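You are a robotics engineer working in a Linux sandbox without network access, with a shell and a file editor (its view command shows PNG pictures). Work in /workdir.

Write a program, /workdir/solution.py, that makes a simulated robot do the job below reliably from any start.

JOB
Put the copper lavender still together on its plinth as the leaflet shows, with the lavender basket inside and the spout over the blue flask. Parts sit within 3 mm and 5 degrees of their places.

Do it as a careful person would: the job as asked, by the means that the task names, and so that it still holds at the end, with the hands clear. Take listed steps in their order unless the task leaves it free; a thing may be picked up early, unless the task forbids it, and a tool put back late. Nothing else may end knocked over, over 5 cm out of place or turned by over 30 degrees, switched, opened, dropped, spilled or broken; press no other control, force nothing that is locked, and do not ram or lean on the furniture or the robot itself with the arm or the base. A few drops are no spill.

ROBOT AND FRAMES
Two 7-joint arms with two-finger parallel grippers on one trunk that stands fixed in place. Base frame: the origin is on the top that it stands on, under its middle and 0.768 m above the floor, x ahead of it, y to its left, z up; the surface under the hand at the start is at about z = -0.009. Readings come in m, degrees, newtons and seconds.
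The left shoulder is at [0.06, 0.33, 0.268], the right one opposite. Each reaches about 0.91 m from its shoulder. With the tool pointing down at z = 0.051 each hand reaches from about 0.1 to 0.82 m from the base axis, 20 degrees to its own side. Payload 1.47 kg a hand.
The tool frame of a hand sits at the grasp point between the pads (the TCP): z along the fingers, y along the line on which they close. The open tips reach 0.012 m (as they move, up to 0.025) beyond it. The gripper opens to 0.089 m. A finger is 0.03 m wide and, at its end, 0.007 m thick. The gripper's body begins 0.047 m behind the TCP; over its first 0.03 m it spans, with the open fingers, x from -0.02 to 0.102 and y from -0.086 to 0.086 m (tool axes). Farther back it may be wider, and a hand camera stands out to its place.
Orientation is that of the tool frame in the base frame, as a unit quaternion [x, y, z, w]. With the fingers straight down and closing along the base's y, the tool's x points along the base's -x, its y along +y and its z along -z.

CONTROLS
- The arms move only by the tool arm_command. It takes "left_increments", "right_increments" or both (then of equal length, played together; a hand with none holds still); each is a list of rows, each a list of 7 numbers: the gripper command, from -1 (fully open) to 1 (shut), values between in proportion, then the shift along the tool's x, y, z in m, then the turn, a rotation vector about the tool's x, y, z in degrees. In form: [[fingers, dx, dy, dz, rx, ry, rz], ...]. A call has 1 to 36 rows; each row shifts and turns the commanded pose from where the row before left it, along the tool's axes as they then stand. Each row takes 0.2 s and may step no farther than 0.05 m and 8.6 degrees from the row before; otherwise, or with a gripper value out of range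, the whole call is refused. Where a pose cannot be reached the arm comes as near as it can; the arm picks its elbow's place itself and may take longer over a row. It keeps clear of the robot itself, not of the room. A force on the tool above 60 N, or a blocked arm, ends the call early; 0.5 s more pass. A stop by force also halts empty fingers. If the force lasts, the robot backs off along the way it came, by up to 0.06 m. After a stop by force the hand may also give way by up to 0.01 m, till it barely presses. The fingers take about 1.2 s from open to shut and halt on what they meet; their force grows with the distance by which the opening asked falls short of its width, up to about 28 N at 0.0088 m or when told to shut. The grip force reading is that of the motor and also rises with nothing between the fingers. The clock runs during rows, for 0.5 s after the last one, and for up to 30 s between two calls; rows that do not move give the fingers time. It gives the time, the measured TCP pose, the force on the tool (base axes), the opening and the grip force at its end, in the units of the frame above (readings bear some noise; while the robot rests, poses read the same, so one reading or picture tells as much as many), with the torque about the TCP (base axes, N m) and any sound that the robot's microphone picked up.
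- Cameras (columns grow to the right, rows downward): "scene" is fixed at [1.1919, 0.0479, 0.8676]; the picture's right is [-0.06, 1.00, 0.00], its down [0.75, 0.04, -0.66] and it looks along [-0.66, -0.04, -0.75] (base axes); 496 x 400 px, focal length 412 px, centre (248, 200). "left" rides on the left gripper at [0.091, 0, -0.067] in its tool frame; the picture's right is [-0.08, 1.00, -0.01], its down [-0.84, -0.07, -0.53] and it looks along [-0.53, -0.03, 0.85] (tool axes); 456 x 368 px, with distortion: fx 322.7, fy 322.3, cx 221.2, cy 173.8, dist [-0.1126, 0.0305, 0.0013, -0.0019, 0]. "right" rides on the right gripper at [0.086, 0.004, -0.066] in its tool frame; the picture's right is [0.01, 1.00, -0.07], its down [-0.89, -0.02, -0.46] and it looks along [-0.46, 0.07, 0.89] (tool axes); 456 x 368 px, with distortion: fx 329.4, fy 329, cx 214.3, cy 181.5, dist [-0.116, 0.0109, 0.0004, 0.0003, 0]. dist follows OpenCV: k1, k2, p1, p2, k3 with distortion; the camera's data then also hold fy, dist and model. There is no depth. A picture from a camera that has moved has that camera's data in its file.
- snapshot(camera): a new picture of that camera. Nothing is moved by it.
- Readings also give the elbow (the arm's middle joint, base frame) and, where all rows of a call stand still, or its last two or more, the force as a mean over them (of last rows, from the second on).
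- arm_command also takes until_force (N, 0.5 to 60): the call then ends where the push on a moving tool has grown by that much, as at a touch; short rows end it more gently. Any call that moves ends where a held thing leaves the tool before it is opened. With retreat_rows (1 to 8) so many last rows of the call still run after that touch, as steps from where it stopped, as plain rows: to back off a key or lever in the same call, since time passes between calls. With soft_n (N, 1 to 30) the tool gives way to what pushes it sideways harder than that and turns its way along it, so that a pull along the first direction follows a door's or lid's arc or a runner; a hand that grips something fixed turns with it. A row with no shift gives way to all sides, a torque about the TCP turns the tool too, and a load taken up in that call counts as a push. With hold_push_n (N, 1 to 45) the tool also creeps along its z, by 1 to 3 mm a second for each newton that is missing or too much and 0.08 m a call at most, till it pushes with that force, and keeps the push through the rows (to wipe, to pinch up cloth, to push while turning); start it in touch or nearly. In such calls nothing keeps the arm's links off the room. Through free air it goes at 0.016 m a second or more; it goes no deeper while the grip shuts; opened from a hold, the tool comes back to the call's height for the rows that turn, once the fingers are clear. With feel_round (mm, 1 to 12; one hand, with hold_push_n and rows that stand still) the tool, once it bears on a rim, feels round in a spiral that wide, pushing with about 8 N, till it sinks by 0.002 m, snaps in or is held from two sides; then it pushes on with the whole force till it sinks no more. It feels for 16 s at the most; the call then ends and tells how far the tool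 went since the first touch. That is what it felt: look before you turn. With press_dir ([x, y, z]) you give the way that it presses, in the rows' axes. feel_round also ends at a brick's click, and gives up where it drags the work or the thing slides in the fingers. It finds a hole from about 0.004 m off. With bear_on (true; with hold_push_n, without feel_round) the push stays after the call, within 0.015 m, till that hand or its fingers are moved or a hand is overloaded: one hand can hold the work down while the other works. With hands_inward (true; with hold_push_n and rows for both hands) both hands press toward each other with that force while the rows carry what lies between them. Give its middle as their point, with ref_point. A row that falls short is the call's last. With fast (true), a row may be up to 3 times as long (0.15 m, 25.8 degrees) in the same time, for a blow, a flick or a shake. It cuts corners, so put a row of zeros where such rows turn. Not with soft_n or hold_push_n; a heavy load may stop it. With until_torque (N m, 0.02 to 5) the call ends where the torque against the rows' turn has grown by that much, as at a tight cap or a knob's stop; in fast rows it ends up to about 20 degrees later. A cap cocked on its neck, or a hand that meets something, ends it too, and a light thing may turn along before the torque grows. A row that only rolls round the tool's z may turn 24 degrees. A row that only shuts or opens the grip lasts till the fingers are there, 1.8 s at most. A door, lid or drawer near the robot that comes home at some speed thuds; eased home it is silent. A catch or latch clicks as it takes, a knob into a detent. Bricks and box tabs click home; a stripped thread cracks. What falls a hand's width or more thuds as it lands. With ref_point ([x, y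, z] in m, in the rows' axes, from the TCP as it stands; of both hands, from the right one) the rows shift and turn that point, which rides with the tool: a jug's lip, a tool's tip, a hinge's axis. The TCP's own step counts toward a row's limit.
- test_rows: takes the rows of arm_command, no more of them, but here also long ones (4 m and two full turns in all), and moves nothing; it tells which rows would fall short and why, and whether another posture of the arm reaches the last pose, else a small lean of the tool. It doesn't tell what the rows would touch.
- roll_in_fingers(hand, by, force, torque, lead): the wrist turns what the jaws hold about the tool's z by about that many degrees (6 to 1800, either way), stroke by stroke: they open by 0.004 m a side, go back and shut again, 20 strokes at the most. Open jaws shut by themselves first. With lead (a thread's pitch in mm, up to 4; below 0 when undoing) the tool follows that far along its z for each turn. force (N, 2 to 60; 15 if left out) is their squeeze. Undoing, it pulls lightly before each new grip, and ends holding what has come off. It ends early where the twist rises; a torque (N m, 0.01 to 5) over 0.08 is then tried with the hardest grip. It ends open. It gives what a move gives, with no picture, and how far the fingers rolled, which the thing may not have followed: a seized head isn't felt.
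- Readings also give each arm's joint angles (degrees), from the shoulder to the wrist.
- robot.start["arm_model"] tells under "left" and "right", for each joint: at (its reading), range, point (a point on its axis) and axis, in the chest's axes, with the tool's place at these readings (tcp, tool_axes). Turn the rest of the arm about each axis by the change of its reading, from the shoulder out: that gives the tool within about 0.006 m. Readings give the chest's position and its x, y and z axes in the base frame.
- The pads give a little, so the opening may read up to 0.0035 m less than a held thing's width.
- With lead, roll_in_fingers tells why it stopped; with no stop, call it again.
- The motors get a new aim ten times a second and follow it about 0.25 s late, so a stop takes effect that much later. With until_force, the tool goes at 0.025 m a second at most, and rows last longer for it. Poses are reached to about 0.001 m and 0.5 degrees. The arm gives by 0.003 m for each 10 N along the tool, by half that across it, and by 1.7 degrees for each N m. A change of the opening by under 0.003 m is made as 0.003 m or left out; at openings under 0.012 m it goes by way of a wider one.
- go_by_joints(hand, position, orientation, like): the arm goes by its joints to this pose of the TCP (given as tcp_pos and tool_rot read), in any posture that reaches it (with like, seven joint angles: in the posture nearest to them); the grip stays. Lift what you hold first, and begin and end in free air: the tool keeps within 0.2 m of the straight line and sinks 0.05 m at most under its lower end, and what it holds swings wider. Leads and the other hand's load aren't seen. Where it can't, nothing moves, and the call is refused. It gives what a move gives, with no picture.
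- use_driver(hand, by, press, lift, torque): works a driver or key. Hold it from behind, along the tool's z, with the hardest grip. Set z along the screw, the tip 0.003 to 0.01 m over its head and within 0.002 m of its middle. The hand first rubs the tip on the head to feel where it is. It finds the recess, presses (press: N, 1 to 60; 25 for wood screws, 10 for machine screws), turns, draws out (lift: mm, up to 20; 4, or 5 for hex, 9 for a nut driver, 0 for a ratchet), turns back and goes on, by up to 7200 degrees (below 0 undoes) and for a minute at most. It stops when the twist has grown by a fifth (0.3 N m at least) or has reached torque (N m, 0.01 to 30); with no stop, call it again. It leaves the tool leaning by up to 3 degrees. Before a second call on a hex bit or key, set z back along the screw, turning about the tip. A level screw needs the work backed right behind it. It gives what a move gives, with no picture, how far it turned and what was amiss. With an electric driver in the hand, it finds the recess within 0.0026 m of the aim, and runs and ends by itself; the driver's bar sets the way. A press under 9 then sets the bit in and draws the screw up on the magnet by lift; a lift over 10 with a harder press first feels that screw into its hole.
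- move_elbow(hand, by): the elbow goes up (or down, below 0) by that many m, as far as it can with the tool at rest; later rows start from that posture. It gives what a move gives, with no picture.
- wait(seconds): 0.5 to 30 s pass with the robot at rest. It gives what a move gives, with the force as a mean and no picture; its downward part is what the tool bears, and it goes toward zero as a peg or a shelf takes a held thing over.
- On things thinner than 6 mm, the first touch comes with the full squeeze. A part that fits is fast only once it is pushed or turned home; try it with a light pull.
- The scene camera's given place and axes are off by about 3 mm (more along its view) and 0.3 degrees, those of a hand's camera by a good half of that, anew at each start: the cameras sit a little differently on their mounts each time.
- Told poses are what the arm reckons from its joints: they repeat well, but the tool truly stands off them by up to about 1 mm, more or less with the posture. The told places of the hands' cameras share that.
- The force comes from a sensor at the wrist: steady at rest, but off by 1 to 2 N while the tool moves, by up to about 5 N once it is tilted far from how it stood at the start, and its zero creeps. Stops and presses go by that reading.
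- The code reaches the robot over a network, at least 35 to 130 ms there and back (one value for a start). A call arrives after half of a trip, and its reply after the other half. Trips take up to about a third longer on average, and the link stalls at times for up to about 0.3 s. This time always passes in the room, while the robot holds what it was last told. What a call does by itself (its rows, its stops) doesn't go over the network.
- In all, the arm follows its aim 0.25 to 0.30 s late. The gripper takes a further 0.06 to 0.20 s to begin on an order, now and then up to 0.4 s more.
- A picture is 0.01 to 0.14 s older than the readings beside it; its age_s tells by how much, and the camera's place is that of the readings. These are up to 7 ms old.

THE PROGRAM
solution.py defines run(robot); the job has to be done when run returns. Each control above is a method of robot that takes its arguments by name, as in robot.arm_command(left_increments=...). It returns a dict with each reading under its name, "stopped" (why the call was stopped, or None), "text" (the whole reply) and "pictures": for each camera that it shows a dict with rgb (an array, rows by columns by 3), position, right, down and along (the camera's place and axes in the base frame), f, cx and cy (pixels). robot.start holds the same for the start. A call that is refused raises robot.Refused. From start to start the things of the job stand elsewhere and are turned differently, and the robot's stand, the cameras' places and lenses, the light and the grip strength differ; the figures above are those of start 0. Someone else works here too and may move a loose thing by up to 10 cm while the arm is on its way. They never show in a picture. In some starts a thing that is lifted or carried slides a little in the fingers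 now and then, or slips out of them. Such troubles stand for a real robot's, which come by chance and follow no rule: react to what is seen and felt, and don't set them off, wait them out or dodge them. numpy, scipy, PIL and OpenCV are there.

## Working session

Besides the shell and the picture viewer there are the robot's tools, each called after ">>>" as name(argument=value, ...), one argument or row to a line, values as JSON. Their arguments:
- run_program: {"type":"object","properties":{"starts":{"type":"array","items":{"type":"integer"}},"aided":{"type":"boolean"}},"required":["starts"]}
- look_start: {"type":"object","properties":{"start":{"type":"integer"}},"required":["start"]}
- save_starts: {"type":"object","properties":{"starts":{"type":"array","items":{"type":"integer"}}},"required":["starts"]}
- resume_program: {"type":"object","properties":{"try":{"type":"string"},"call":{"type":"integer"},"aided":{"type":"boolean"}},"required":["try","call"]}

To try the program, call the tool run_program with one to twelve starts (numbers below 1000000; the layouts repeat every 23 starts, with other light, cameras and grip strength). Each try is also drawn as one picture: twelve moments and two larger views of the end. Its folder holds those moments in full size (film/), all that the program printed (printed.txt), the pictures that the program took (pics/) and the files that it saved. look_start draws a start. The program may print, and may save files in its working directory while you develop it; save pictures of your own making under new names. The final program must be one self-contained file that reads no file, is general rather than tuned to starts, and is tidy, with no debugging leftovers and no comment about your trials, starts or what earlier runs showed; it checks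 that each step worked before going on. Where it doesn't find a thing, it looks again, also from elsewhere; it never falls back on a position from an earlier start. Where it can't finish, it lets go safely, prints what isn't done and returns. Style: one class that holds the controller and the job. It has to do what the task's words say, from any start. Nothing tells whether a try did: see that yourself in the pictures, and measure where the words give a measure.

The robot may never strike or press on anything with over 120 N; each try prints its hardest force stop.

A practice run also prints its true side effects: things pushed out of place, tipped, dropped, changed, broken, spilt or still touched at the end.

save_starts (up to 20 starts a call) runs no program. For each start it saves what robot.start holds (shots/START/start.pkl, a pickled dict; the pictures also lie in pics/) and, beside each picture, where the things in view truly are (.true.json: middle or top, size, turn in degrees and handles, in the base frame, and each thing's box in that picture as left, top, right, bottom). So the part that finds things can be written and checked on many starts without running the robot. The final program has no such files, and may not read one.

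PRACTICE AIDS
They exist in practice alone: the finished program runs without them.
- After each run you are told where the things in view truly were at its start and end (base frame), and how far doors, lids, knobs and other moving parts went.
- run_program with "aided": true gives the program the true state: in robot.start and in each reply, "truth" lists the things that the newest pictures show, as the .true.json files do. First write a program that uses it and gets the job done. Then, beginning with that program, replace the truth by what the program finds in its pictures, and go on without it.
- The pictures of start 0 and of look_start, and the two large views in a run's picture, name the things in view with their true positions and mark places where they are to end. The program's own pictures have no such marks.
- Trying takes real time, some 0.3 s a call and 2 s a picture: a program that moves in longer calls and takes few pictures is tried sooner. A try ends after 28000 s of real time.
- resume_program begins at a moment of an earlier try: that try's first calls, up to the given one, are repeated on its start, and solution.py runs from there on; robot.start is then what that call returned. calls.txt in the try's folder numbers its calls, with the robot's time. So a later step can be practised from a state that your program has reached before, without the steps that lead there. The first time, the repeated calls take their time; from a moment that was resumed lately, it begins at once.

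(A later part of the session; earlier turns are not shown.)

```bash
cd /workdir && cat src/40_class.py
```

```text
class StillBuilder:
    """Drives the robot and does the job."""

    def __init__(self, robot):
        self.robot = robot
        self.reading = robot.start
        chest = frame(self.reading["chest position"], np.array(self.reading["chest axes"]).T)
        self.arms = {hand: arm_from(robot.start["arm_model"][hand], chest, hand) for hand in HANDS}
        self.trunk = np.array(MAST + [(*arm.shoulder[:2], height, 0.079) for arm in self.arms.values()
                                      for height in np.arange(0, 0.3, 0.04)])
        self.fingers = dict.fromkeys(HANDS, -1.0)
        self.aims = {hand: self.tool(hand) for hand in HANDS}
        self.mount_fix = {camera: np.eye(4) for camera in (*HANDS, "scene")}
        self.mounts = {}
        self.casts = dict.fromkeys(self.mount_fix, np.array([0, -0.1, 4.8]))
        self.scale = np.ones(2)
        self.poses = {}
        self.last_seen = {}
        self.decoys = []
        self.placed = []
        self.seated = set()
        self.moves = Counter()
        self.shunned = []
        self.chance = np.random.default_rng(0)
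        self.doubted = np.eye(4)
        self.shaken = False
        self.held = None

    # ------------------------------------------------------------ controller

    def tool(self, hand):
        return frame(self.reading[hand + "_tcp_pos"],
                     Rotation.from_quat(self.reading[hand + "_tool_rot"]).as_matrix())

    def opening(self, hand):
        return self.reading[hand + "_gripper_width"]

    def joints(self, hand):
        return unflipped(np.array(self.reading[hand + "_joint angles"]))

    def force(self, hand):
        return np.array(self.reading[hand + "_contact_force"])

    def send(self, hand, rows, **options):
        """Plays rows of shifts and turns; tells whether they were stopped or fell short."""
        rows = [[self.fingers[hand], *map(float, row)] for row in rows]
        for first in range(0, len(rows), 36):
            self.note(self.robot.arm_command(**{hand + "_increments": rows[first:first + 36]}, **options))
            if self.reading["stopped"] or "out of reach" in self.reading["text"]:
                return True
        return False

    def note(self, reading):
        """Takes in a reading, listening for falls and feeling whether the load is still there."""
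        self.reading, held = reading, self.held
        self.shaken |= "thud" in reading["text"]
        if held and ("left the tool" in (reading["stopped"] or "")
                     or self.opening(held.hand) < 0.4 * held.width):
            self.poses[held.name] = self.tool(held.hand) @ held.grip
            self.lose(held.name)
            self.held, self.shaken = None, True
            raise Mishap(f"the {held.name} slipped out of the fingers")

    def drive(self, hand, tools, pace=0.04, **options):
        """Takes the tool through the poses, at most pace a row; tells whether it ended early.

        Rows go on from the pose last commanded, which the arm always misses by a little.
        """
        rows, here = [], self.tool(hand)
        if self.arrived(hand, self.aims[hand], 2 * MM, 0.7):
            here = 0.25 * here + 0.75 * self.aims[hand]
        for there in tools:
            shift = there[:3, 3] - here[:3, 3]
            rotvec = Rotation.from_matrix(here[:3, :3].T @ there[:3, :3]).as_rotvec(degrees=True)
            count = int(max(np.linalg.norm(shift) / pace, np.linalg.norm(rotvec) / 8.4)) + 1
            for k in range(count):
                axes = here[:3, :3] @ Rotation.from_rotvec(rotvec * k / count, degrees=True).as_matrix()
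                rows.append(np.r_[shift @ axes, rotvec] / count)
            here = there
        self.aims[hand] = here
        return self.send(hand, rows, **options)

    def rest(self, hand):
        """Stands still for a moment, while the fingers get to their opening."""
        self.send(hand, np.zeros((2, 6)))

    def set_fingers(self, hand, opening):
        self.fingers[hand] = float(np.clip(1 - 2 * opening / FULL_OPENING, -1, 1))

    def go_by_joints(self, hand, tool):
        """Leaves the way to a pose in free air to the robot, which ends in the planned posture."""
        self.aims[hand] = tool
        with suppress(self.robot.Refused):
            self.note(self.robot.go_by_joints(
                hand=hand, position=tool[:3, 3].tolist(),
                orientation=Rotation.from_matrix(tool[:3, :3]).as_quat().tolist(),
                like=solve(self.arms[hand], [tool])[0][0].tolist()))

    def travel(self, hand, tool):
        """Takes a hand through free air to a pose, clear of all that is known."""
        for attempt in range(3):
            if attempt:
                self.swing_over(hand, tool if attempt == 1 else parking(hand))
            self.follow(hand, self.route(hand, tool))
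            if self.arrived(hand, tool):
                return
            if "force" in (self.reading["stopped"] or ""):
                self.shaken = True
                break
        self.shunned.append((hand, tool))
        raise Mishap(f"the {hand} hand did not get to its pose")

    def follow(self, hand, tools):
        """Drives along a way, pausing to right the arm before it twists or sags towards anything."""
        arm, gaps_at = self.arms[hand], self.clearance(hand)
        while len(tools):
            postures = [self.joints(hand)]
            for tool in tools:
                postures.append(solve(arm, [tool], postures[-1])[0][0])
            drifted, planned = np.array(postures[1:]), solve(arm, tools)[0]
            sagging = gaps_at(tools, drifted) < gaps_at(tools, planned) - 3 * MM
            twisting = np.abs(drifted - planned)[:, 2] > TWISTED + 15
            count = max(np.argmax([*(sagging | twisting), True]), 2)
            if self.drive(hand, tools[:count], pace=0.049):
                return
            self.right_arm(hand, gaps_at)
            tools = tools[count:]

    def swing_over(self, hand, tool):
        """Takes a hand up and across to above a pose, into the posture that the plans count on."""
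        arm = self.arms[hand]
        height = ABOVE_ALL + (0.12 if self.held and self.held.hand == hand else 0)
        up = self.raised(hand, self.tool(hand), self.joints(hand), height)[0]
        over = self.raised(hand, tool, solve(arm, [tool])[0][0], height)[0]
        self.drive(hand, self.route(hand, up) if self.poses else [up])
        if min(self.tool(hand)[2, 3], over[2, 3]) > height - 0.03 or not self.poses:
            self.go_by_joints(hand, over)

    def right_arm(self, hand, gaps_at):
        """Untwists the upper arm where there is room for that, or else lifts the elbow."""
        arm, tool = self.arms[hand], self.tool(hand)
        postures = np.linspace(self.joints(hand), solve(arm, [tool])[0][0], 7)
        tools, points, _ = forward(arm, postures)
        stray = np.linalg.norm((tools - tool)[:, :3, 3], axis=1)
        if (np.ptp(postures[:, 2]) > TWISTED and stray.max() < 0.08 and stray[-1] < 2 * MM
                and gaps_at(tools, postures).min() > 0.016 and np.ptp(self.intrusion(tools)) < 0.02):
            self.go_by_joints(hand, tool)
        elif points[-1, 3, 2] - points[0, 3, 2] > 0.01:
            with suppress(self.robot.Refused):
                self.note(self.robot.move_elbow(hand=hand, by=0.3))

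    def bad_record(self, hand, tools):
        """A cost for poses like those at which this hand has already failed."""
        cost = np.zeros(len(tools))
        for failed in (tool for culprit, tool in self.shunned if culprit == hand):
            cost += 4 * ((np.linalg.norm(tools[:, :3, 3] - failed[:3, 3], axis=1) < 0.1)
                         & (np.sum(tools[:, :3, :3] * failed[:3, :3], (1, 2)) > 2.7))
        return cost

    def arrived(self, hand, tool, shift=4 * MM, angle=2):
        here = self.tool(hand)
        return np.linalg.norm((here - tool)[:3, 3]) < shift and angle_between(here, tool) < angle

    def park(self, hand):
        if not self.arrived(hand, parking(hand)):
            self.travel(hand, parking(hand))
            if abs(self.reading[hand + "_joint angles"][2]) > 15:
                self.go_by_joints(hand, parking(hand))

    def snapshot(self, camera):
        return self.make_view(camera, self.robot.snapshot(camera=camera)["pictures"][camera])

    # ------------------------------------------------------------ planning

    def points_of(self, name, pose):
        return moved(pose @ self.size_of(name), SKINS[name][0])

    def on_station(self, place):
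        """The upright pose at a place given in the station's nominal mm."""
        return self.poses["station"] @ frame(moved(self.size_of("station"), place))

    def resting(self, name, attitude, spots):
        """The poses of a thing that is turned that way and rests on each of the spots."""
        foot = [*self.middle(name, attitude)[:2], self.points_of(name, attitude)[:, 2].min()]
        poses = np.tile(attitude, (len(spots), 1, 1))
        poses[:, :3, 3] = np.reshape(spots, (-1, 3)) - foot
        return poses

    def table_height(self):
        return self.on_station(BOARD.low)[2, 3]

    def in_station(self, points):
        return moved(inverse(self.poses["station"] @ self.size_of("station")), points)

    def intrusion(self, tools):
        """How deep each pose takes a hand into the space round the board, where other things stand."""
        reach = 0.1 if self.held else 0.02
        corners = np.array([(0, 0.05, reach), (0, -0.05, reach), (0.12, 0, -0.05), (0, 0, -0.12),
                            (0, 0, -0.25)])
        points = corners @ tools[:, :3, :3].transpose(0, 2, 1) + tools[:, None, :3, 3]
        tallest = np.interp(beyond(BOARD, self.in_station(points)), (35, 60, 120), (0, 0.19, 0.28))
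        return np.maximum(tallest - points[..., 2] + [0, 0, 0, 0.05, 0.06], 0).max(1)

    def surroundings(self, hand, without=None, alone=False):
        """What a hand has to keep clear of: the things as points and the robot as balls.

        With alone, the other arm is taken to be parked.
        """
        skipped = (without, self.held and self.held.name)
        points = np.vstack([self.points_of(name, pose) for name, pose in self.poses.items()
                            if name not in skipped])
        other = other_hand(hand)
        tool = parking(other) if alone else self.tool(other)
        joints = solve(self.arms[other], [tool])[0] if alone else self.joints(other)
        balls = np.vstack([self.trunk, arm_balls(self.arms[other], joints)[0] + [0, 0, 0, ARMS_APART],
                           [*moved(tool, (0.02, 0, -0.07)), 0.11 + ARMS_APART]])
        return SimpleNamespace(tree=cKDTree(points), balls=balls)

    def gaps(self, hand, tools, joints, opening, around, load=None, far=0.04):
        """For each pose, how far the hand, its load and the arm are from anything, up to far."""
        tools = np.asarray(tools)
        points = hand_skin(round(opening / MM))
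        if load is not None:
            points = np.vstack([points, load])
        points = points @ tools[:, :3, :3].transpose(0, 2, 1) + tools[:, None, :3, 3]
        links = arm_balls(self.arms[hand], joints)
        centres, radii = links[..., :3], links[..., 3]
        link_gaps = around.tree.query(centres, distance_upper_bound=0.16)[0] - radii
        return np.min(np.broadcast_arrays(
            far, around.tree.query(points, distance_upper_bound=far)[0].min(1),
            points[..., 2].min(1) - self.table_height(),
            ball_gap(points[:, ::5], around.balls).min(1) / 2,
            link_gaps[:, 1:4].min(1) + 0.03, link_gaps[:, 4:].min(1) / 2,
            (ball_gap(centres, around.balls) - radii)[:, 8:].min(1) / 2), axis=0)

    def raised(self, hand, tool, joints, height, aside=(0, 0)):
        """The pose and joints nearest to these with the TCP at least that high, and so far aside."""
        if tool[2, 3] >= height and not any(aside):
            return tool, joints
        arm, shift = self.arms[hand], np.r_[aside, max(height - tool[2, 3], 0)]
        inward = unit((arm.shoulder - tool[:3, 3]) * [1, 1, 0])
        tools = [frame(shift + inward * pull) @ tool for pull in sorted(np.arange(-0.2, 0.3, 0.02), key=abs)]
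        solved, reached = solve(arm, tools, joints)
        best = np.argmin(np.where(reached, strain(solved) + 0.3 * np.arange(len(tools)), np.inf))
        return (tools[best], solved[best]) if reached[best] else (tool, joints)

    def leg(self, hand, start, end):
        """Poses a row apart between two (pose, joints), on a straight line if the arm can."""
        arm, (here, first), (there, last) = self.arms[hand], start, end
        pace, spin = (0.03, 7.0) if self.held else (0.042, 8.0)
        curve_poses = forward(arm, np.linspace(first, last, 9))[0]
        turned = sum(map(angle_between, curve_poses, curve_poses[1:]))
        count = int(max(np.linalg.norm((there - here)[:3, 3]) / pace, turned / spin)) + 1
        joints = np.linspace(first, last, count + 1)[1:]
        tools = forward(arm, joints)[0]
        tools[-1] = there
        straight = tools.copy()
        straight[:, :3, 3] = np.linspace(here[:3, 3], there[:3, 3], count + 1)[1:]
        solved, reached = solve(arm, straight, joints)
        return (straight, solved) if reached.all() else (tools, joints)

    def ways(self, hand, start, end):
        """Poses and joints along ways between two (pose, joints): low ones first, then detours."""
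        ends = np.array([start[0], end[0]])
        lowest = ends[:, 2, 3].min()
        shapes = [(height, (0, 0), (0, 0)) for height in np.arange(lowest, lowest + 0.45, 0.035)]
        for height in np.linspace(lowest, 0.5, 90):
            backwards = -ends[:, :2, 2] * np.clip(height - ends[:, 2:3, 3], 0, 0.3)
            slanted, scattered = self.chance.integers(2, size=(2, 2, 1))
            shapes.append((height, *self.chance.normal(slanted * backwards, scattered * 0.06)))
        for height, first, last in shapes:
            stops = [start, self.raised(hand, *start, height, first), self.raised(hand, *end, height, last), end]
            legs = [self.leg(hand, a, b) for a, b in zip(stops, stops[1:]) if a[0] is not b[0]]
            yield [np.concatenate([[origin], *column]) for origin, column in zip(start, zip(*legs))]

    def clearance(self, hand):
        """A function that gives the gaps at rows of poses and joints, for a hand as it is now."""
        around, load = self.surroundings(hand), None
        opening = max(self.opening(hand), (1 - self.fingers[hand]) * FULL_OPENING / 2)
        if self.held and self.held.hand == hand:
            load = self.points_of(self.held.name, self.held.grip)[::3]
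        return lambda tools, joints: self.gaps(hand, tools, joints, opening, around, load, 0.025)

    def route(self, hand, tool):
        """The poses along the lowest clear way to a pose; none if there is no such way."""
        (joints,), (reached,) = solve(self.arms[hand], [tool])
        if not reached:
            return []
        gaps_at, ends = self.clearance(hand), np.array([self.tool(hand), tool])
        end_gaps = gaps_at(ends, [self.joints(hand), joints])
        pardon = max(2 * MM - end_gaps[0], 0)

        def room(tools, postures):
            """The gap at each pose as a share of the gap wanted, which is less near a tight end."""
            from_ends = np.linalg.norm(tools[:, None, :3, 3] - ends[:, :3, 3], axis=2)
            wanted = np.clip(np.min(0.8 * end_gaps + 0.12 * from_ends, 1), 0.002, 0.022)
            granted = np.max(self.intrusion(ends) * (from_ends < 0.2), 1) + 0.02
            gaps = gaps_at(tools, postures) + pardon * np.maximum(1 - from_ends[:, 0] / 0.1, 0)
            return np.minimum(gaps / wanted, 1) - 3 * (self.intrusion(tools) - granted).clip(0, 0.12), gaps

        best = (0.35, [])
        for count, way in enumerate(self.ways(hand, (ends[0], self.joints(hand)), (tool, joints))):
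            shares, gaps = room(*way)
            tight = np.flatnonzero(gaps[:-1] + gaps[1:] < 0.045)
            if shares.min() > best[0] and len(tight):
                between = [np.concatenate(np.linspace(row[tight], row[tight + 1], 5)[1:-1]) for row in way]
                shares = np.r_[shares, room(*between)[0]]
            best = max(best, (shares.min(), way[0][1:]), key=lambda option: option[0])
            if best[0] > 0.995 - 0.0025 * count:
                break
        return best[1]

    def way_out(self, hand):
        """The poses by which a load leaves its spot: straight up, or backwards from under something."""
        tool, gaps_at = self.tool(hand), self.clearance(hand)
        clear = lifted(tool, 8 * MM)
        ways = [np.linspace(clear, end, 9)[1:] for end in (lifted(clear, APPROACH), backed(clear, APPROACH))]
        up, back = (gaps_at(way, solve(self.arms[hand], way)[0]).min() for way in ways)
        return [clear, ways[1][-1]] if up < 6 * MM and back > up + MM else [lifted(tool, 0.03)]

    def stances(self, hand, target, distance, slant, unlike, along):
        """Costs, tool poses, joints and eyes of the ways in which a hand can look at a point."""
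        ways = grid(np.arange(0, 360, 20), slant + np.array([-30, -15, 0, 15, 30]), (1, 1.25, 1.6, 2.1))
        dip = np.degrees(np.arccos(self.mounts[hand][2, 2]))
        tools = np.array([hand_attitude(heading, tip - dip) for heading, tip, _ in ways])
        cameras = tools @ self.mounts[hand]
        sights = cameras[:, :3, 2]
        eyes = target - distance * ways[:, 2:] * sights
        tools[:, :3, 3] = eyes - cameras[:, :3, 3]
        joints, reached = solve(self.arms[hand], tools)
        cost = (strain(joints) + np.abs(ways[:, 1] - slant) / 25 + 4 * ways[:, 2]
                + np.abs(joints - self.joints(hand)).max(1) / 150 + self.bad_record(hand, tools)
                + 40 * self.intrusion(tools)
                + 1.5 * (not self.arrived(other_hand(hand), parking(other_hand(hand)))))
        for view in unlike:
            likeness = sights @ unit(target - view.pose[:3, 3])
            cost += np.maximum(45 - np.degrees(np.arccos(likeness.clip(-1, 1))), 0) / 8
        if along is not None:
            cost += 8 * np.linalg.norm(sights[:, None] - unit(np.array(along)), axis=2).min(1)
        return [(cost[k], hand, tools[k], joints[k], eyes[k])
                for k in np.flatnonzero(reached & (tools[:, 2, 3] > 0.15))]

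    def look(self, target, distance, slant, hands=HANDS, unlike=(), along=None):
        """A picture of a point from a hand, about slant degrees off the vertical.

        It is taken from another side than the views in unlike and, if along is given, as
        nearly along one of those directions as can be.
        """
        options = [way for hand in hands for way in self.stances(hand, target, distance, slant, unlike, along)]
        around = {hand: self.surroundings(hand, alone=not self.held) for hand in hands}
        best = (np.inf, None, None)
        for cost, hand, tool, joints, eye in sorted(options, key=lambda option: option[0]):
            if cost > best[0]:
                break
            sight = np.linspace(eye, target + 0.075 * unit(eye - target), 12)
            cost += 8 * (around[hand].tree.query(sight)[0].min() < 0.01)
            if cost < best[0] and self.gaps(hand, [tool], joints, FULL_OPENING, around[hand])[0] > 0.025:
                best = (cost, hand, tool)
        _, hand, tool = best
        if not hand:
            raise Mishap("no place was found to look from")
        if not self.held:
            self.park(other_hand(hand))
        if abs(self.reading[hand + "_joint angles"][2]) > FLIPPED:
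            self.park(hand)
        self.set_fingers(hand, FULL_OPENING)
        self.travel(hand, tool)
        self.rest(hand)
        return self.snapshot(hand)

    def grasps_of(self, name):
        """All grasps of a part: the tool's pose in the part's frame, the widths and a cost."""
        wide, high = self.scale * MM
        for family in PARTS[name].grips:
            width = family.width * np.linalg.norm(family.askew[:3, 1] * [wide, wide, high])
            opening = min(width + family.spare * MM, FULL_OPENING)
            boxes = hand_boxes(opening)
            leans = np.r_[0:25:5, 30:family.lean + 1:10, family.lean]
            leans = np.unique(np.outer(leans[leans <= family.lean], (-1, 1)))
            for yaw, lean, side in grid(family.yaws, leans, (-1, 1) if family.at[1] else (1,)):
                sine, cosine = np.sin(np.radians(lean)), np.cos(np.radians(lean))
                lacking = family.floor - (family.height - family.depth * cosine - 15.5 * abs(sine))
                aside = np.clip(lacking / max(abs(sine), 1e-6), 0, 8) * np.sign(lean)
                height = family.height + max(lacking - abs(aside * sine), 0)
                tool = (frame((family.at[0] * wide, 0, height * high)) @ family.askew @ hand_attitude(yaw, lean)
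                        @ frame((-aside * MM, side * family.at[1] * wide,
                                 family.depth * MM - finger_tip(width))))
                own = self.points_of(name, inverse(tool))[::4, None]
                if not np.any(np.all((own > boxes[:, 0] - 2 * MM) & (own < boxes[:, 1] + 2 * MM), 2)):
                    yield SimpleNamespace(tool=tool, width=width, wide=opening,
                                          cost=family.cost + abs(lean) / 15 + abs(aside) / 6)

    def choose_grasp(self, name, goals, sink, hands=HANDS, origin=None, suits=None):
        """The best hand, grasp and goal to take a part from where it is to one of the goals."""
        grasps = list(filter(suits, self.grasps_of(name)))
        offsets = np.array([grasp.tool for grasp in grasps])
        picks = (self.poses[name] if origin is None else origin) @ offsets
        puts = np.reshape(goals, (-1, 4, 4)) @ offsets[:, None]
        options = []
        for hand in hands:
            cost = (np.array([grasp.cost for grasp in grasps]) + 12 * self.intrusion(picks)
                    + self.reach_cost(hand, picks) + self.reach_cost(hand, lifted(picks, 0.03))
                    + 0.3 * self.reach_cost(hand, backed(picks, APPROACH)) + self.bad_record(hand, picks))
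            usable = np.flatnonzero(np.isfinite(cost))
            if len(usable) and len(goals):
                cost = (cost[usable, None] + self.reach_cost(hand, puts[usable])
                        + self.reach_cost(hand, lifted(puts[usable], sink + HOVER)))
                options += [(cost[i, k], hand, usable[i], k) for i, k in np.argwhere(np.isfinite(cost))]
        around = {hand: self.surroundings(hand, without=name, alone=True) for hand in hands}
        known = {}

        def crowding(hand, tool, opening):
            key = (hand, round(opening, 3), *tool[:3].round(3).flat)
            if key not in known:
                tools = [backed(tool, distance) for distance in (2 * MM, 0.03, APPROACH)]
                gap = self.gaps(hand, tools, solve(self.arms[hand], tools)[0], opening,
                                around[hand], far=0.02)
                known[key] = np.sum(0.02 / gap - 1) / 1.5 if gap.min() > 2.5 * MM else np.inf
            return known[key]

        best = SimpleNamespace(cost=np.inf)
        for cost, hand, i, k in sorted(options):
            if cost > best.cost or len(known) > (250 if best.cost < np.inf else 2500):
                break
            cost += crowding(hand, picks[i], grasps[i].wide)
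            if cost < best.cost:
                cost += crowding(hand, puts[i, k], grasps[i].width + RELEASE)
            if cost < best.cost:
                best = SimpleNamespace(cost=cost, name=name, hand=hand, grasp=grasps[i], goal=goals[k],
                                       sink=sink, then=None)
        return best

    def reach_cost(self, hand, tools):
        """The arm's strain at each of an array of poses; infinite where it does not reach."""
        flat = tools.reshape(-1, 4, 4)
        _, first, back = np.unique(flat.round(4) + 0.0, axis=0, return_index=True, return_inverse=True)
        joints, reached = solve(self.arms[hand], flat[first])
        return np.where(reached, strain(joints) / 2, np.inf)[back].reshape(tools.shape[:-2])

    def free_spots(self, name, away_from=None):
        """A few handy spots on the board with room to set a part down."""
        spots = self.ground(grid(np.arange(-380, 381, 20), np.arange(-160, 71, 20), [0]))
        things = np.vstack([self.points_of(other, pose) for other, pose in self.poses.items() if other != name])
        standing = things[things[:, 2] > self.poses["station"][2, 3] + 5 * MM]
        own = self.points_of(name, self.poses[name]) - self.middle(name, self.poses[name])
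        room = cKDTree(standing[:, :2]).query(spots[:, :2])[0] - np.hypot(*own[:, :2].T).max()
        if away_from:
            room[np.linalg.norm(spots[:, :2] - self.poses[away_from][:2, 3], axis=1) < NEIGHBOURHOOD] = 0
        cost = (np.linalg.norm(spots - self.place_of(name)[:3, 3], axis=1) - 4 * room.clip(max=0.06)
                + 0.5 * np.linalg.norm(spots - self.poses[name][:3, 3], axis=1))
        chosen = []
        for k in np.argsort(cost):
            if room[k] > 0.015 and all(np.linalg.norm(spots[k] - spot) > 0.09 for spot in chosen):
                chosen.append(spots[k])
        return chosen[:8]

    def plan_aside(self, name, away_from=None):
        """A move that sets a part down on the board, as nearly upright as one grasp allows.

        A part that has to stay on its side is turned with its top towards the robot.
        """
        if name == "pipe":
            return self.choose_grasp(name, [self.on_station(PIPE_REST)], PARTS[name].sink * MM)
        pose, spots = self.poses[name], self.free_spots(name, away_from)
        spin = turn("z", -np.degrees(np.arctan2(pose[2, 1], pose[2, 0])))
        for tilt in (0, 12, 25, 50 if tilt_of(pose) > 125 else tilt_of(pose)):
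            yaws = range(0, 360, 30) if tilt <= 50 else (-30, 0, 30)
            goals = [self.resting(name, turn("z", yaw) @ turn("y", -tilt) @ spin, spots) for yaw in yaws]
            plan = self.choose_grasp(name, np.concatenate(goals), 0)
            if plan.cost < np.inf or tilt_of(pose) < tilt + 10:
                break
        return plan

    def neighbours(self, name):
        """The loose parts close to a part, nearest first."""
        distances = {other: np.linalg.norm((pose - self.poses[name])[:2, 3]) for other, pose in self.poses.items()
                     if other in PARTS and other not in (name, "pipe", *self.placed)}
        return [other for other in sorted(distances, key=distances.get) if distances[other] < NEIGHBOURHOOD]

    def plan_clearing(self, name):
        """A move that takes a loose neighbour away from a part that no hand can get at."""
        for other in self.neighbours(name):
            if other in self.poses and self.inspect(other):
                plan = self.plan_aside(other, away_from=name in self.poses and name)
                if plan.cost < np.inf:
                    return plan
        raise Mishap(f"no way was found to take hold of the {name}")

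    def plan_handover(self):
        """A move that takes the fallen pipe by its long leg, for the other hand to take it on."""
        plans = []
        for (giver, lean), yaw in product((("left", 50), ("right", -50)), (0, 180)):
            meeting = frame(MEETING) @ turn("x", lean) @ turn("z", yaw)
            plan = self.choose_grasp("pipe", [meeting], 0, [giver], suits=to_pass_on)
            plan.then = self.choose_grasp("pipe", [self.aim_for("pipe")], PARTS["pipe"].sink * MM,
                                          [other_hand(giver)], meeting, to_take_over)
            plan.cost += plan.then.cost
            plans.append(plan)
        return min(plans, key=lambda plan: plan.cost)

    def plan_laying(self):
        """A move that lays the fallen pipe down where there is room to take it by its long leg."""
        flat, spots = frame(axes=self.levelled("pipe", self.poses["pipe"])[:3, :3]), self.free_spots("pipe")
        goals = np.concatenate([self.resting("pipe", turn("z", yaw) @ flat, spots) for yaw in range(0, 360, 30)])
        handy = [self.choose_grasp("pipe", goals, 0, [hand], frame(MEETING) @ flat, to_pass_on) for hand in HANDS]
        plan = self.choose_grasp("pipe", [plan.goal for plan in handy if plan.cost < np.inf], 0)
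        return plan if plan.cost < np.inf else self.choose_grasp("pipe", goals, 0)

    def plan_move(self, name):
        """The move that takes a part to its seat or, where that is awkward, somewhere handier."""
        goal = self.aim_for(name)
        goals = [goal @ turn("z", yaw) for yaw in ([0] if name in KEYED else range(0, 360, 15))]
        plan = self.choose_grasp(name, goals, PARTS[name].sink * MM * self.scale[1])
        if plan.cost > 9 or tilt_of(self.poses[name]) > 35:
            aside = self.plan_aside(name)
            if aside.cost < plan.cost + (10 if tilt_of(self.poses[name]) > 35 else -6):
                plan = aside
        if name == "pipe" and plan.cost > 9:
            plan = min(plan, self.plan_handover(), key=lambda plan: plan.cost)
        return self.plan_laying() if name == "pipe" and plan.cost == np.inf else plan
```

```bash
cd /workdir && cat src/45_job.py
```

```text
    # ------------------------------------------------------------ handling

    def aim_for(self, name):
        """A part's place, shifted halfway to where the parts that take it really stand."""
        def mouth(below):
            between = (self.poses[below] + self.place_of(below)) / 2
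            return moved(between @ self.size_of(below), [0, 0, HEIGHT[below]])

        place, below = self.place_of(name), PARTS[name].on
        if name == "pipe":
            neck, cup = mouth("dome"), mouth("coil")
            yaw = np.degrees(np.arctan2(*(cup - neck)[1::-1]))
            return frame([*(neck + cup)[:2] / 2, place[2, 3]]) @ turn("z", yaw)
        if below != "station":
            place[:2, 3] = mouth(below)[:2]
        return place

    def last_look(self, name, hand):
        """A part's pose as seen on the way in, unless it or a neighbour has just been moved."""
        self.rest(hand)
        view, pose = self.snapshot(hand), self.poses[name]
        match = self.match(name, [view], pose, doubt_of(0.05 if name == "pipe" else 3, 0.05, 0.01, 0.01),
                           slack=0.3 * MM if name == "pipe" else 1e-5)
        if match.quality < POOR_MATCH or np.linalg.norm((match.pose - pose)[:3, 3]) > 4 * MM:
            seen_twice, self.doubted = np.linalg.norm((self.doubted - pose)[:3, 3]) < 2 * MM, pose
            if not seen_twice:
                raise Mishap(f"the {name} does not look to be where it was")
            return pose
        if self.notice_moves(view) or self.notice_moves(self.snapshot("scene")):
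            raise Mishap("a part is no longer where it was")
        return match.pose

    def take_hold(self, name, hand, grasp, pose):
        """Goes in from close by and closes the fingers on a part; gives the record of the hold."""
        tool = pose @ grasp.tool
        if self.lower(hand, tool, 8, pace=0.005) > 3 * MM:
            self.shunned.append((hand, tool))
            raise Mishap(f"the hand met something on its way to the {name}")
        self.set_fingers(hand, 0)
        self.rest(hand)
        if abs(self.opening(hand) - grasp.width) > 4.5 * MM:
            self.shunned.append((hand, tool))
            self.let_go(hand, grasp.wide)
            raise Mishap(f"the fingers did not close on the {name} as they should")
        sunk = self.in_seat(name, pose) or (name == "pipe" and tilt_of(pose) < 35)
        depth = PARTS[name].sink * MM * sunk
        return SimpleNamespace(name=name, hand=hand, width=self.opening(hand), origin=pose, depth=depth,
                               taken=inverse(grasp.tool), grip=inverse(grasp.tool),
                               squarely=tilt_of(pose) < 1 and not self.held)

    def pick(self, name, hand, grasp):
        """Takes a part and lifts it clear."""
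        self.park(other_hand(hand))
        self.set_fingers(hand, grasp.wide)
        self.travel(hand, backed(self.poses[name] @ grasp.tool, APPROACH))
        self.held = self.take_hold(name, hand, grasp, self.last_look(name, hand))
        way = [lifted(self.tool(hand), self.held.depth + HOVER)] if self.held.depth else self.way_out(hand)
        self.drive(hand, way, pace=0.008)
        self.see_held()

    def hand_over(self, meeting, grasp):
        """Passes the load to the other hand, high above the work."""
        held, taker = self.held, other_hand(self.held.hand)
        self.travel(held.hand, meeting @ inverse(held.grip))
        self.set_fingers(taker, 0.05)
        self.travel(taker, backed(meeting @ grasp.tool, 0.16))
        self.rest(taker)
        self.see_held([self.snapshot(taker)])
        try:
            self.drive(taker, [backed(self.poses[held.name] @ grasp.tool, APPROACH)], pace=0.02)
            self.held = self.take_hold(held.name, taker, grasp, self.poses[held.name])
            self.held.origin, self.held.depth = self.on_station(PIPE_REST), PARTS["pipe"].sink * MM
            self.let_go(held.hand, 0.04)
        finally:
            free = other_hand(self.held.hand) if self.held else taker
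            self.drive(free, [backed(self.tool(free), 0.13)], pace=0.02)
            self.park(free)

    def see_held(self, side_views=()):
        """Measures how the load sits in the fingers, and gives the hand's picture.

        A pipe that this picture shows edge on is measured from the side views alone.
        """
        held = self.held
        self.rest(held.hand)
        tool, own_view = self.tool(held.hand), self.snapshot(held.hand)
        edge_on = held.name == "pipe" and abs(held.grip[1, 1]) > 0.9
        views = side_views if edge_on else [own_view, *side_views]
        play = ROLLING_PLAY if len(side_views) > 1 else FLAT_PLAY if edge_on else USUAL_PLAY
        best = self.match_held(views, play) if views else None
        held.seen = bool(best) and best.quality > POOR_MATCH
        if held.seen:
            held.grip = inverse(tool) @ best.pose
        self.poses[held.name] = tool @ held.grip
        return own_view

    def match_held(self, views, play):
        """The best match for the load, which has that much play in the fingers."""
        held, tool, best = self.held, self.tool(self.held.hand), None
        axes = np.kron(np.diag([MM, np.radians(1)]), tool[:3, :3]) * play
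        axes[:3, 3:] = np.cross(axes[3:, 3:].T, self.middle(held.name, tool @ held.grip) - tool[:3, 3]).T
        for slide, pitch in SLIDES:
            guess = tool @ frame(-slide * MM * tool[2, :3]) @ turn("y", pitch) @ held.grip
            match = self.match(held.name, views, guess, axes @ axes.T, slack=1e-5)
            if not best or match.quality > best.quality + 0.05:
                best = match
            if best.quality > FAIR_MATCH + 0.1:
                break
        sag = (tool @ held.taken - best.pose)[2, 3]
        if -6 * MM < sag < 1.5 * MM and views[-1].camera == held.hand:
            axes[2] *= 0.01
            best = self.match(held.name, views, lifted(best.pose, sag), axes @ axes.T, slack=1e-5)
        return best

    def lower(self, hand, tool, force, pace):
        """Feels its way to a pose; gives how far from it the tool is held up."""
        left = np.linalg.norm((self.tool(hand) - tool)[:3, 3])
        for _ in range(5):
            stopped = self.drive(hand, [tool], pace=pace, until_force=force)
            before, left = left, np.linalg.norm((self.tool(hand) - tool)[:3, 3])
            if not stopped or before - left < 0.7 * MM:
                break
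        return left

    def put(self, goal, sink):
        """Sets the load down at a goal, which it enters by sink, and lets go once it bears."""
        held = self.held
        hand, overshoot = held.hand, (8 if sink else 16) * MM
        leeway = (4.5 if sink > 8 * MM else 3.2 if sink else 7) * MM
        self.travel(hand, lifted(goal, sink + HOVER) @ inverse(held.grip))
        for attempt, nudge in enumerate(NUDGES):
            before, view, shift = held.grip, self.see_held(), np.r_[nudge, 0] * MM
            if angle_between(before, held.grip) > 4:
                self.straighten(goal, sink)
                view = self.see_held()
            if attempt in (1, 5) or held.name == "pipe" or not held.seen:
                rolled = held.name == "pipe" and (attempt or not held.squarely)
                hidden = held.name != "pipe" and not held.seen
                self.see_held(self.side_views((0, 2) if rolled else (2,) if hidden else (0,)))
            else:
                self.fit([view], {}, (2.5, 1.5, 1, 0.7), anchors=["station", *self.placed], slack=0.4 * MM)
                shift[:2] -= 0.5 * view.slack[:2]
            tool = frame(shift) @ goal @ inverse(held.grip)
            self.drive(hand, [lifted(tool, sink + 5 * MM)], pace=0.01)
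            above = lifted(tool, min(sink + 5 * MM, 8 * MM))
            if (self.lower(hand, above, 5, pace=0.003) < 2.5 * MM
                    and 1.5 * MM < self.lower(hand, lifted(tool, -overshoot), 5, pace=0.002) < overshoot + leeway):
                self.poses[held.name] = self.tool(hand) @ held.grip
                (self.seated.add if sink else self.seated.discard)(held.name)
                self.let_go(hand, held.width + RELEASE)
                return
            self.drive(hand, [lifted(tool, sink + HOVER)], pace=0.008)
        raise Mishap(f"the {held.name} did not go down into its seat")

    def straighten(self, goal, sink):
        """Turns the hand to make up for a load that has turned in it, if there is room for that."""
        held = self.held
        tools = [backed(goal @ inverse(held.grip), 3 * MM)]
        joints, (reached,) = solve(self.arms[held.hand], tools)
        gap = self.gaps(held.hand, tools, joints, held.width + RELEASE, self.surroundings(held.hand))[0]
        if not reached or gap < 2 * MM:
            raise Mishap(f"the {held.name} has turned in the fingers")
        self.travel(held.hand, lifted(goal, sink + HOVER) @ inverse(held.grip))

    def side_views(self, skews):
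        """Pictures of the load from the free hand, across the fingers or so far askew to that."""
        tool, free = self.tool(self.held.hand), other_hand(self.held.hand)
        pose = tool @ self.held.grip
        target = self.middle(self.held.name, pose) - 0.01 * UP
        axes, views = (pose if self.held.name == "pipe" else tool)[:3, :2], []
        for skew in skews:
            try:
                sights = unit(grid((-skew, skew), (-1, 1))) @ axes.T - 0.5 * UP
                views.append(self.look(target, 0.26, 30, [free], along=sights))
            except Mishap:
                if not self.held:
                    raise
        self.park(free)
        return [self.anchored(view) for view in views]

    def anchored(self, view):
        """The view with its camera shifted to where it shows the still as it is known to stand."""
        self.fit([view], {}, (6, 4, 2.5, 1.5, 1, 0.7), anchors=["station", *self.placed], slack=0.5 * MM)
        view.told = frame(view.slack) @ view.told
        return view

    def let_go(self, hand, opening):
        if self.held and self.held.hand == hand:
            self.held = None
        self.set_fingers(hand, opening)
        self.rest(hand)
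        self.drive(hand, [backed(self.tool(hand), 0.05)], pace=0.012)

    def recover(self):
        """Puts back what is held and draws the hands back from whatever they are near."""
        try:
            if self.held:
                self.put(self.held.origin, self.held.depth)
        except Mishap:
            if self.held:
                name, hand = self.held.name, self.held.hand
                self.held, self.shaken = None, True
                self.lose(name)
                self.lower(hand, lifted(self.tool(hand), -self.tool(hand)[2, 3]), 5, pace=0.004)
                self.let_go(hand, self.opening(hand) + RELEASE)
        self.note(self.robot.wait(seconds=1.5))
        for hand in HANDS:
            tool = backed(self.tool(hand), 0.04)
            joints, (reached,) = solve(self.arms[hand], [tool], self.joints(hand))
            if tool[2, 3] < 0.3 and reached and self.clearance(hand)([tool], joints)[0] > 0:
                self.drive(hand, [tool], pace=0.012)

    # ------------------------------------------------------------ the job

    def advance(self, name):
        """One step with the next part: ticks it off if it is in place, else moves it on."""
        strayed = name not in self.poses
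        self.locate(name)
        if self.sits_well(name):
            self.placed.append(name)
            return
        if name in self.seated and self.misfit(name) > 1 and self.track_station(self.overview()):
            return
        for other in self.neighbours(name) if strayed else ():
            if other in self.poses:
                self.inspect(other)
        if name in self.poses:
            self.move_on(name)

    def move_on(self, name):
        """Makes the next move with a part, or else with one that is on top of it or in the way."""
        later = list(PARTS)[list(PARTS).index(name) + 1:]
        on_top = [other for other in later if other in self.placed and name != "flask"
                  and (other == "pipe" or PARTS[other].place[0] == PARTS[name].place[0])]
        for other in [other for other in self.last_seen if other not in self.poses]:
            self.seek(other, widely=False)
        if on_top:
            name = on_top[-1]
            self.placed.remove(name)
        plan = self.plan_aside(name) if on_top else self.plan_move(name)
        if plan.cost == np.inf:
            plan = self.plan_clearing(name)
        self.pick(plan.name, plan.hand, plan.grasp)
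        if plan.then:
            self.hand_over(plan.goal, plan.then.grasp)
            plan = plan.then
        self.put(plan.goal, plan.sink)
        self.moves[plan.name] += 1

    def build(self):
        """Puts the parts on in the leaflet's order until all are seen to be in place."""
        self.survey()
        steps = Counter()
        while len(self.placed) < len(PARTS) or self.shaken:
            name = next((name for name in PARTS if name not in self.placed), "last check")
            steps[name] += 1
            if steps[name] > 12:
                raise Mishap(f"too many tries were needed for the {name}")
            try:
                if self.shaken and self.placed:
                    self.check_still()
                else:
                    self.advance(name)
                    self.shaken = len(self.placed) == len(PARTS)
            except Mishap as mishap:
                print(f"Trying again: {mishap}.")
                self.recover()

    def work(self):
        try:
            self.build()
        except (Mishap, self.robot.Refused) as trouble:
            missing = ", ".join(name for name in PARTS if name not in self.placed) or "the last check"
            print(f"Giving up: {trouble}. Not done: {missing}.")
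            self.recover()
        for hand in HANDS if self.poses else ():
            try:
                self.park(hand)
            except Mishap as mishap:
                print(f"Not parked: {mishap}.")


def run(robot):
    StillBuilder(robot).work()
```

```bash
cd /workdir && cat src/43_track.py
```

```text
    # ------------------------------------------------------------ keeping track

    def find_station(self, views):
        """Finds the board with the plinth, looking from above as well if need be."""
        for hand in (*HANDS, None):
            self.scale, self.mount_fix = np.ones(2), {camera: np.eye(4) for camera in self.mount_fix}
            guess = (self.spot_station(views), doubt_of(15, 6, 0.01, 3))
            self.poses = self.fit(views, {"station": guess}, (8, 5, 3, 2, 1.5, 1), calibrate=True)
            if self.agreement("station", views, self.poses["station"]).mean() > POOR_MATCH:
                return
            if hand:
                above = frame((0.55, 0, 0.42)) @ hand_attitude(180, -30)
                self.go_by_joints(hand, above)
                views.append(self.snapshot(hand))
                self.go_by_joints(hand, parking(hand))
        self.poses = {}
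        raise Mishap("the plinth was not found")

    def sweep(self):
        """Pictures of the whole board from above."""
        views = []
        for side in (-1, 1):
            for x, y in ((380, 30), (330, -150), (120, -110)):
                with suppress(Mishap):
                    views.append(self.look(self.on_station((side * x, y, 0))[:3, 3], 0.4, 5))
        for hand in HANDS:
            self.park(hand)
        return views + [self.snapshot("scene")]

    def survey(self):
        """Finds everything, and measures the kit's size and how the cameras sit."""
        views = [self.make_view(*shown) for shown in self.robot.start["pictures"].items()]
        for hand in HANDS:
            self.swing_over(hand, parking(hand))
            self.mounts[hand] = inverse(self.tool(hand)) @ self.snapshot(hand).told
        views.append(self.snapshot("scene"))
        self.find_station(views)
        self.learn_colours(views)
        self.take_stock(views, ["leaflet"])
        views = self.sweep()
        self.calibrate(views, ["station"])
        self.learn_colours(views)
        self.take_stock(views, SEARCH_ORDER)
        for hand in HANDS:
            close = []
            for x, slant in ((-20, 0), (-60, 30), (0, 45)):
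                with suppress(Mishap):
                    close.append(self.look(self.on_station((x, 0, 40))[:3, 3], 0.25, slant, [hand], close))
            views += close
        self.calibrate(views, ["station"])
        self.calibrate(views, [name for name in self.poses if name != "leaflet"], (1.5, 1, 0.7, 0.6))

    def calibrate(self, views, names, spreads=(6, 4, 2.5, 1.5, 1, 0.7)):
        guesses = {name: (self.poses[name], doubt_of(4, 4, 2 if name in PARTS else 0.01, 1)) for name in names}
        self.poses.update(self.fit(views, guesses, spreads, calibrate=True))

    def lose(self, name):
        self.seated.discard(name)
        if name in self.poses:
            self.last_seen[name] = self.middle(name, self.poses.pop(name))

    def take_stock(self, views, names, near=None):
        for name in names:
            self.lose(name)
        for name in names:
            match = self.search(name, views, near)
            if match.quality > POOR_MATCH:
                self.poses[name] = match.pose

    def notice_moves(self, view):
        """Notes the parts that a picture no longer shows in their places; tells whether there are any."""
        gone = []
        for name in PARTS:
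            if name in self.poses and COVERED_BY.get(name) not in self.placed:
                inner, paints, _ = probes(name)
                points = moved(self.poses[name] @ self.size_of(name), inner)
                others = {other: pose for other, pose in self.poses.items() if other != name}
                shown = self.unhidden(view, points, others)
                if (shown.mean() > 0.6 and self.paint_at(view, points[None, shown], paints[shown])[0] < 0.12
                        and self.agreement(name, [view], self.poses[name], spread=2).mean() < POOR_MATCH):
                    gone.append(name)
        for name in gone:
            if name in self.placed:
                self.shaken = True
            else:
                self.lose(name)
        return any(name not in self.placed for name in gone)

    def seek(self, name, widely):
        """Looks for a part about where it was last seen and then, if widely, everywhere."""
        if name in self.last_seen:
            near = self.ground(self.in_station([self.last_seen[name]]))[0]
            views = [self.look(near, 0.36, 5)]
            views.append(self.look(near, 0.36, 35, unlike=views))
            self.take_stock(views, [name], near)
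            del self.last_seen[name]
        if widely and name not in self.poses:
            self.take_stock(self.sweep(), [other for other in SEARCH_ORDER if other not in self.placed])

    def close_views(self, name):
        """Pictures of a part from close by and from the sides that show its pose best."""
        views, pose = [], self.poses[name]
        target = self.middle(name, pose)
        for _ in range(5 if name == "coil" and tilt_of(pose) < 35 else 0):
            views.append(self.look(target, 0.2, 15, unlike=views, along=[pose[:3, :3] @ PAST_THE_CUP]))
            fitted = self.match(name, views, pose, doubt_of(4, 1, 2, 1)).pose
            spun, lead = self.spun(name, views, fitted)
            if lead > CLEAR_LEAD or (name in self.seated and angle_between(spun, self.poses[name]) < 10):
                break
            pose = spun
        views = views or [self.look(target, 0.2, 5 if target[2] < 0.08 else 25)]
        broadside = [side * pose[:3, 1] - UP for side in (-1, 1)] if name == "pipe" else None
        for slant in (45, 35) if name in KEYED else (45,):
            views.append(self.look(target, 0.2, slant, unlike=views, along=broadside))
        return views

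    def levelled(self, name, pose):
        """The nearest pose in which a part stands flat, or the pipe lies flat or stands in its pegs."""
        if name == "pipe" and tilt_of(pose) < 35:
            return self.on_station(PIPE_REST)
        axis = pose[:3, 1 if name == "pipe" else 2]
        righting = unit(np.cross(axis * np.copysign(1, axis[2]), UP)) * np.arccos(min(abs(axis[2]), 1))
        attitude = turn_about(np.zeros(3), righting) @ frame(axes=pose[:3, :3])
        spot = self.ground(self.in_station([self.middle(name, pose)]))
        spot[:, 2] = (self.place_of(name)[2, 3] if self.in_seat(name, pose)
                      else min(spot[0, 2], self.poses["station"][2, 3]))
        return self.resting(name, attitude, spot)[0]

    def inspect(self, name):
        """Measures a part's pose from close by; tells whether it is there."""
        views, pose = self.close_views(name), self.poses[name]
        options = dict(anchors=["station"], slack=0.5 * MM)
        spin = name != "coil" or name not in self.seated
        match = self.match(name, views, pose, doubt_of(4, 3, 6, 6 if spin else 0.05), spin, **options)
        as_left = name in self.seated and not self.differs(name, match.pose, 4 * MM, 6)
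        if match.quality < (FAINT_MATCH if as_left else FAIR_MATCH) or tilt_of(match.pose) > 8:
            other = self.search(name, views, self.middle(name, pose))
            if other.quality > match.quality + 0.05 * np.sign(tilt_of(other.pose) - tilt_of(match.pose) + 8):
                match = other
            if match.quality < POOR_MATCH + (0 if self.in_seat(name, match.pose) else 0.06):
                self.lose(name)
                return False
        pose, flat = match.pose, self.levelled(name, match.pose)
        if not self.differs(name, flat, *((5 * MM, 9) if name == "pipe" else (3 * MM, 5)), known=pose):
            doubt = doubt_of(2, 1 if self.in_seat(name, pose) else 0.2, 0.01, 0.3 if spin else 0.05)
            pose = self.fit(views, {name: (flat, doubt)}, **options)[name]
        if name not in KEYED:
            pose = pose @ turn("z", np.degrees(np.arctan2(pose[2, 1], pose[2, 0])))
        if not spin:
            spun, lead = self.spun(name, views, pose)
            pose = spun if lead > CLEAR_LEAD and angle_between(spun, pose) > 8 else pose
        self.poses[name] = pose
        self.notice_moves(views[-1])
        return name in self.poses

    def locate(self, name):
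        """Finds a part's exact pose, wherever it has got to."""
        self.decoys = []
        for attempt in range(4):
            if attempt > 1 and name in self.last_seen:
                self.decoys.append(self.last_seen.pop(name))
            if name not in self.poses:
                self.seek(name, widely=True)
            self.poses.setdefault(name, self.place_of(name))
            if self.inspect(name):
                return
        raise Mishap(f"the {name} was not found")

    def place_of(self, name):
        return self.on_station(PARTS[name].place)

    def in_seat(self, name, pose):
        return np.linalg.norm((pose - self.place_of(name))[:2, 3]) < 0.02

    def differs(self, name, pose, shift, angle, known=None):
        """Whether a pose is further than that from a part's known pose."""
        known = self.poses[name] if known is None else known
        turned = (angle_between(pose, known) if name in KEYED
                  else np.degrees(np.linalg.norm(pose[:3, 2] - known[:3, 2])))
        return np.linalg.norm(self.middle(name, pose) - self.middle(name, known)) > shift or turned > angle

    def misfit(self, name):
        """How far a part is from its place, as a share of what the job allows.

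        Its seat sets its height, so that only a plainly wrong height counts. The pipe is
        judged at its legs, which take the dome and the coil with them.
        """
        pose, place = self.poses[name], self.place_of(name)
        marks = grid((-PIPE_HALF, PIPE_HALF) if name == "pipe" else [0], [0], [HEIGHT[name] / 2])
        shift = np.linalg.norm(moved((pose - place) @ self.size_of(name), marks) * [1, 1, 0.7], axis=1).max()
        angle = angle_between(pose, place) if name in KEYED else tilt_of(pose)
        return max(shift / ALLOWED_SHIFT, angle / ALLOWED_ANGLE)

    def sits_well(self, name):
        """Whether a part is in its place with a margin, which shrinks with each try at it."""
        tries = self.moves[name]
        spout_off = abs(yaw_of(inverse(self.place_of(name)) @ self.poses[name])) * (name == "cooling pot")
        share = min((0.68 if name == "pipe" else 0.55) + 0.1 * tries, 1)
        return self.misfit(name) < share and spout_off < 1.2 + 0.8 * tries

    def overview(self):
        """Pictures of the plinth and the still from three sides."""
        views = []
        for x in (FIRE_X, FLASK_X - 40, 0):
            views.append(self.look(self.on_station((x, 0, 110))[:3, 3], 0.3, 50, unlike=views))
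        return views

    def track_station(self, views):
        """Follows the board, with all that is on it, if it has been pushed; tells whether it has."""
        known = self.poses["station"]
        pose = self.fit(views, {"station": (known, doubt_of(6, 0.01, 0.01, 1.5))}, (8, 5, 3, 2, 1, 0.7))["station"]
        before, after = (self.agreement("station", views, either).mean() for either in (known, pose))
        pushed = after > before and (np.linalg.norm((pose - known)[:3, 3]) > 2 * MM
                                     or angle_between(pose, known) > 0.6)
        for name in set(self.poses) - {"leaflet"} if pushed else ():
            self.poses[name] = pose @ inverse(known) @ self.poses[name]
        return pushed

    def check_still(self):
        """Looks over what has been built from the top down, and strikes off what is out of place."""
        views = self.overview()
        self.track_station(views)
        for name in reversed(PARTS):
            if name not in self.placed or COVERED_BY.get(name) in self.placed:
                continue
            pose = self.poses[name]
            match = self.match(name, views, pose, doubt_of(2, 1, 2, 0.05 if name == "coil" else 2),
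                               name == "cooling pot", anchors=["station"], slack=0.5 * MM)
            if match.quality < FAINT_MATCH or self.differs(name, match.pose, 2.5 * MM, 4):
                if not self.inspect(name) or self.misfit(name) > 1:
                    self.placed.remove(name)
        self.shaken = False
```

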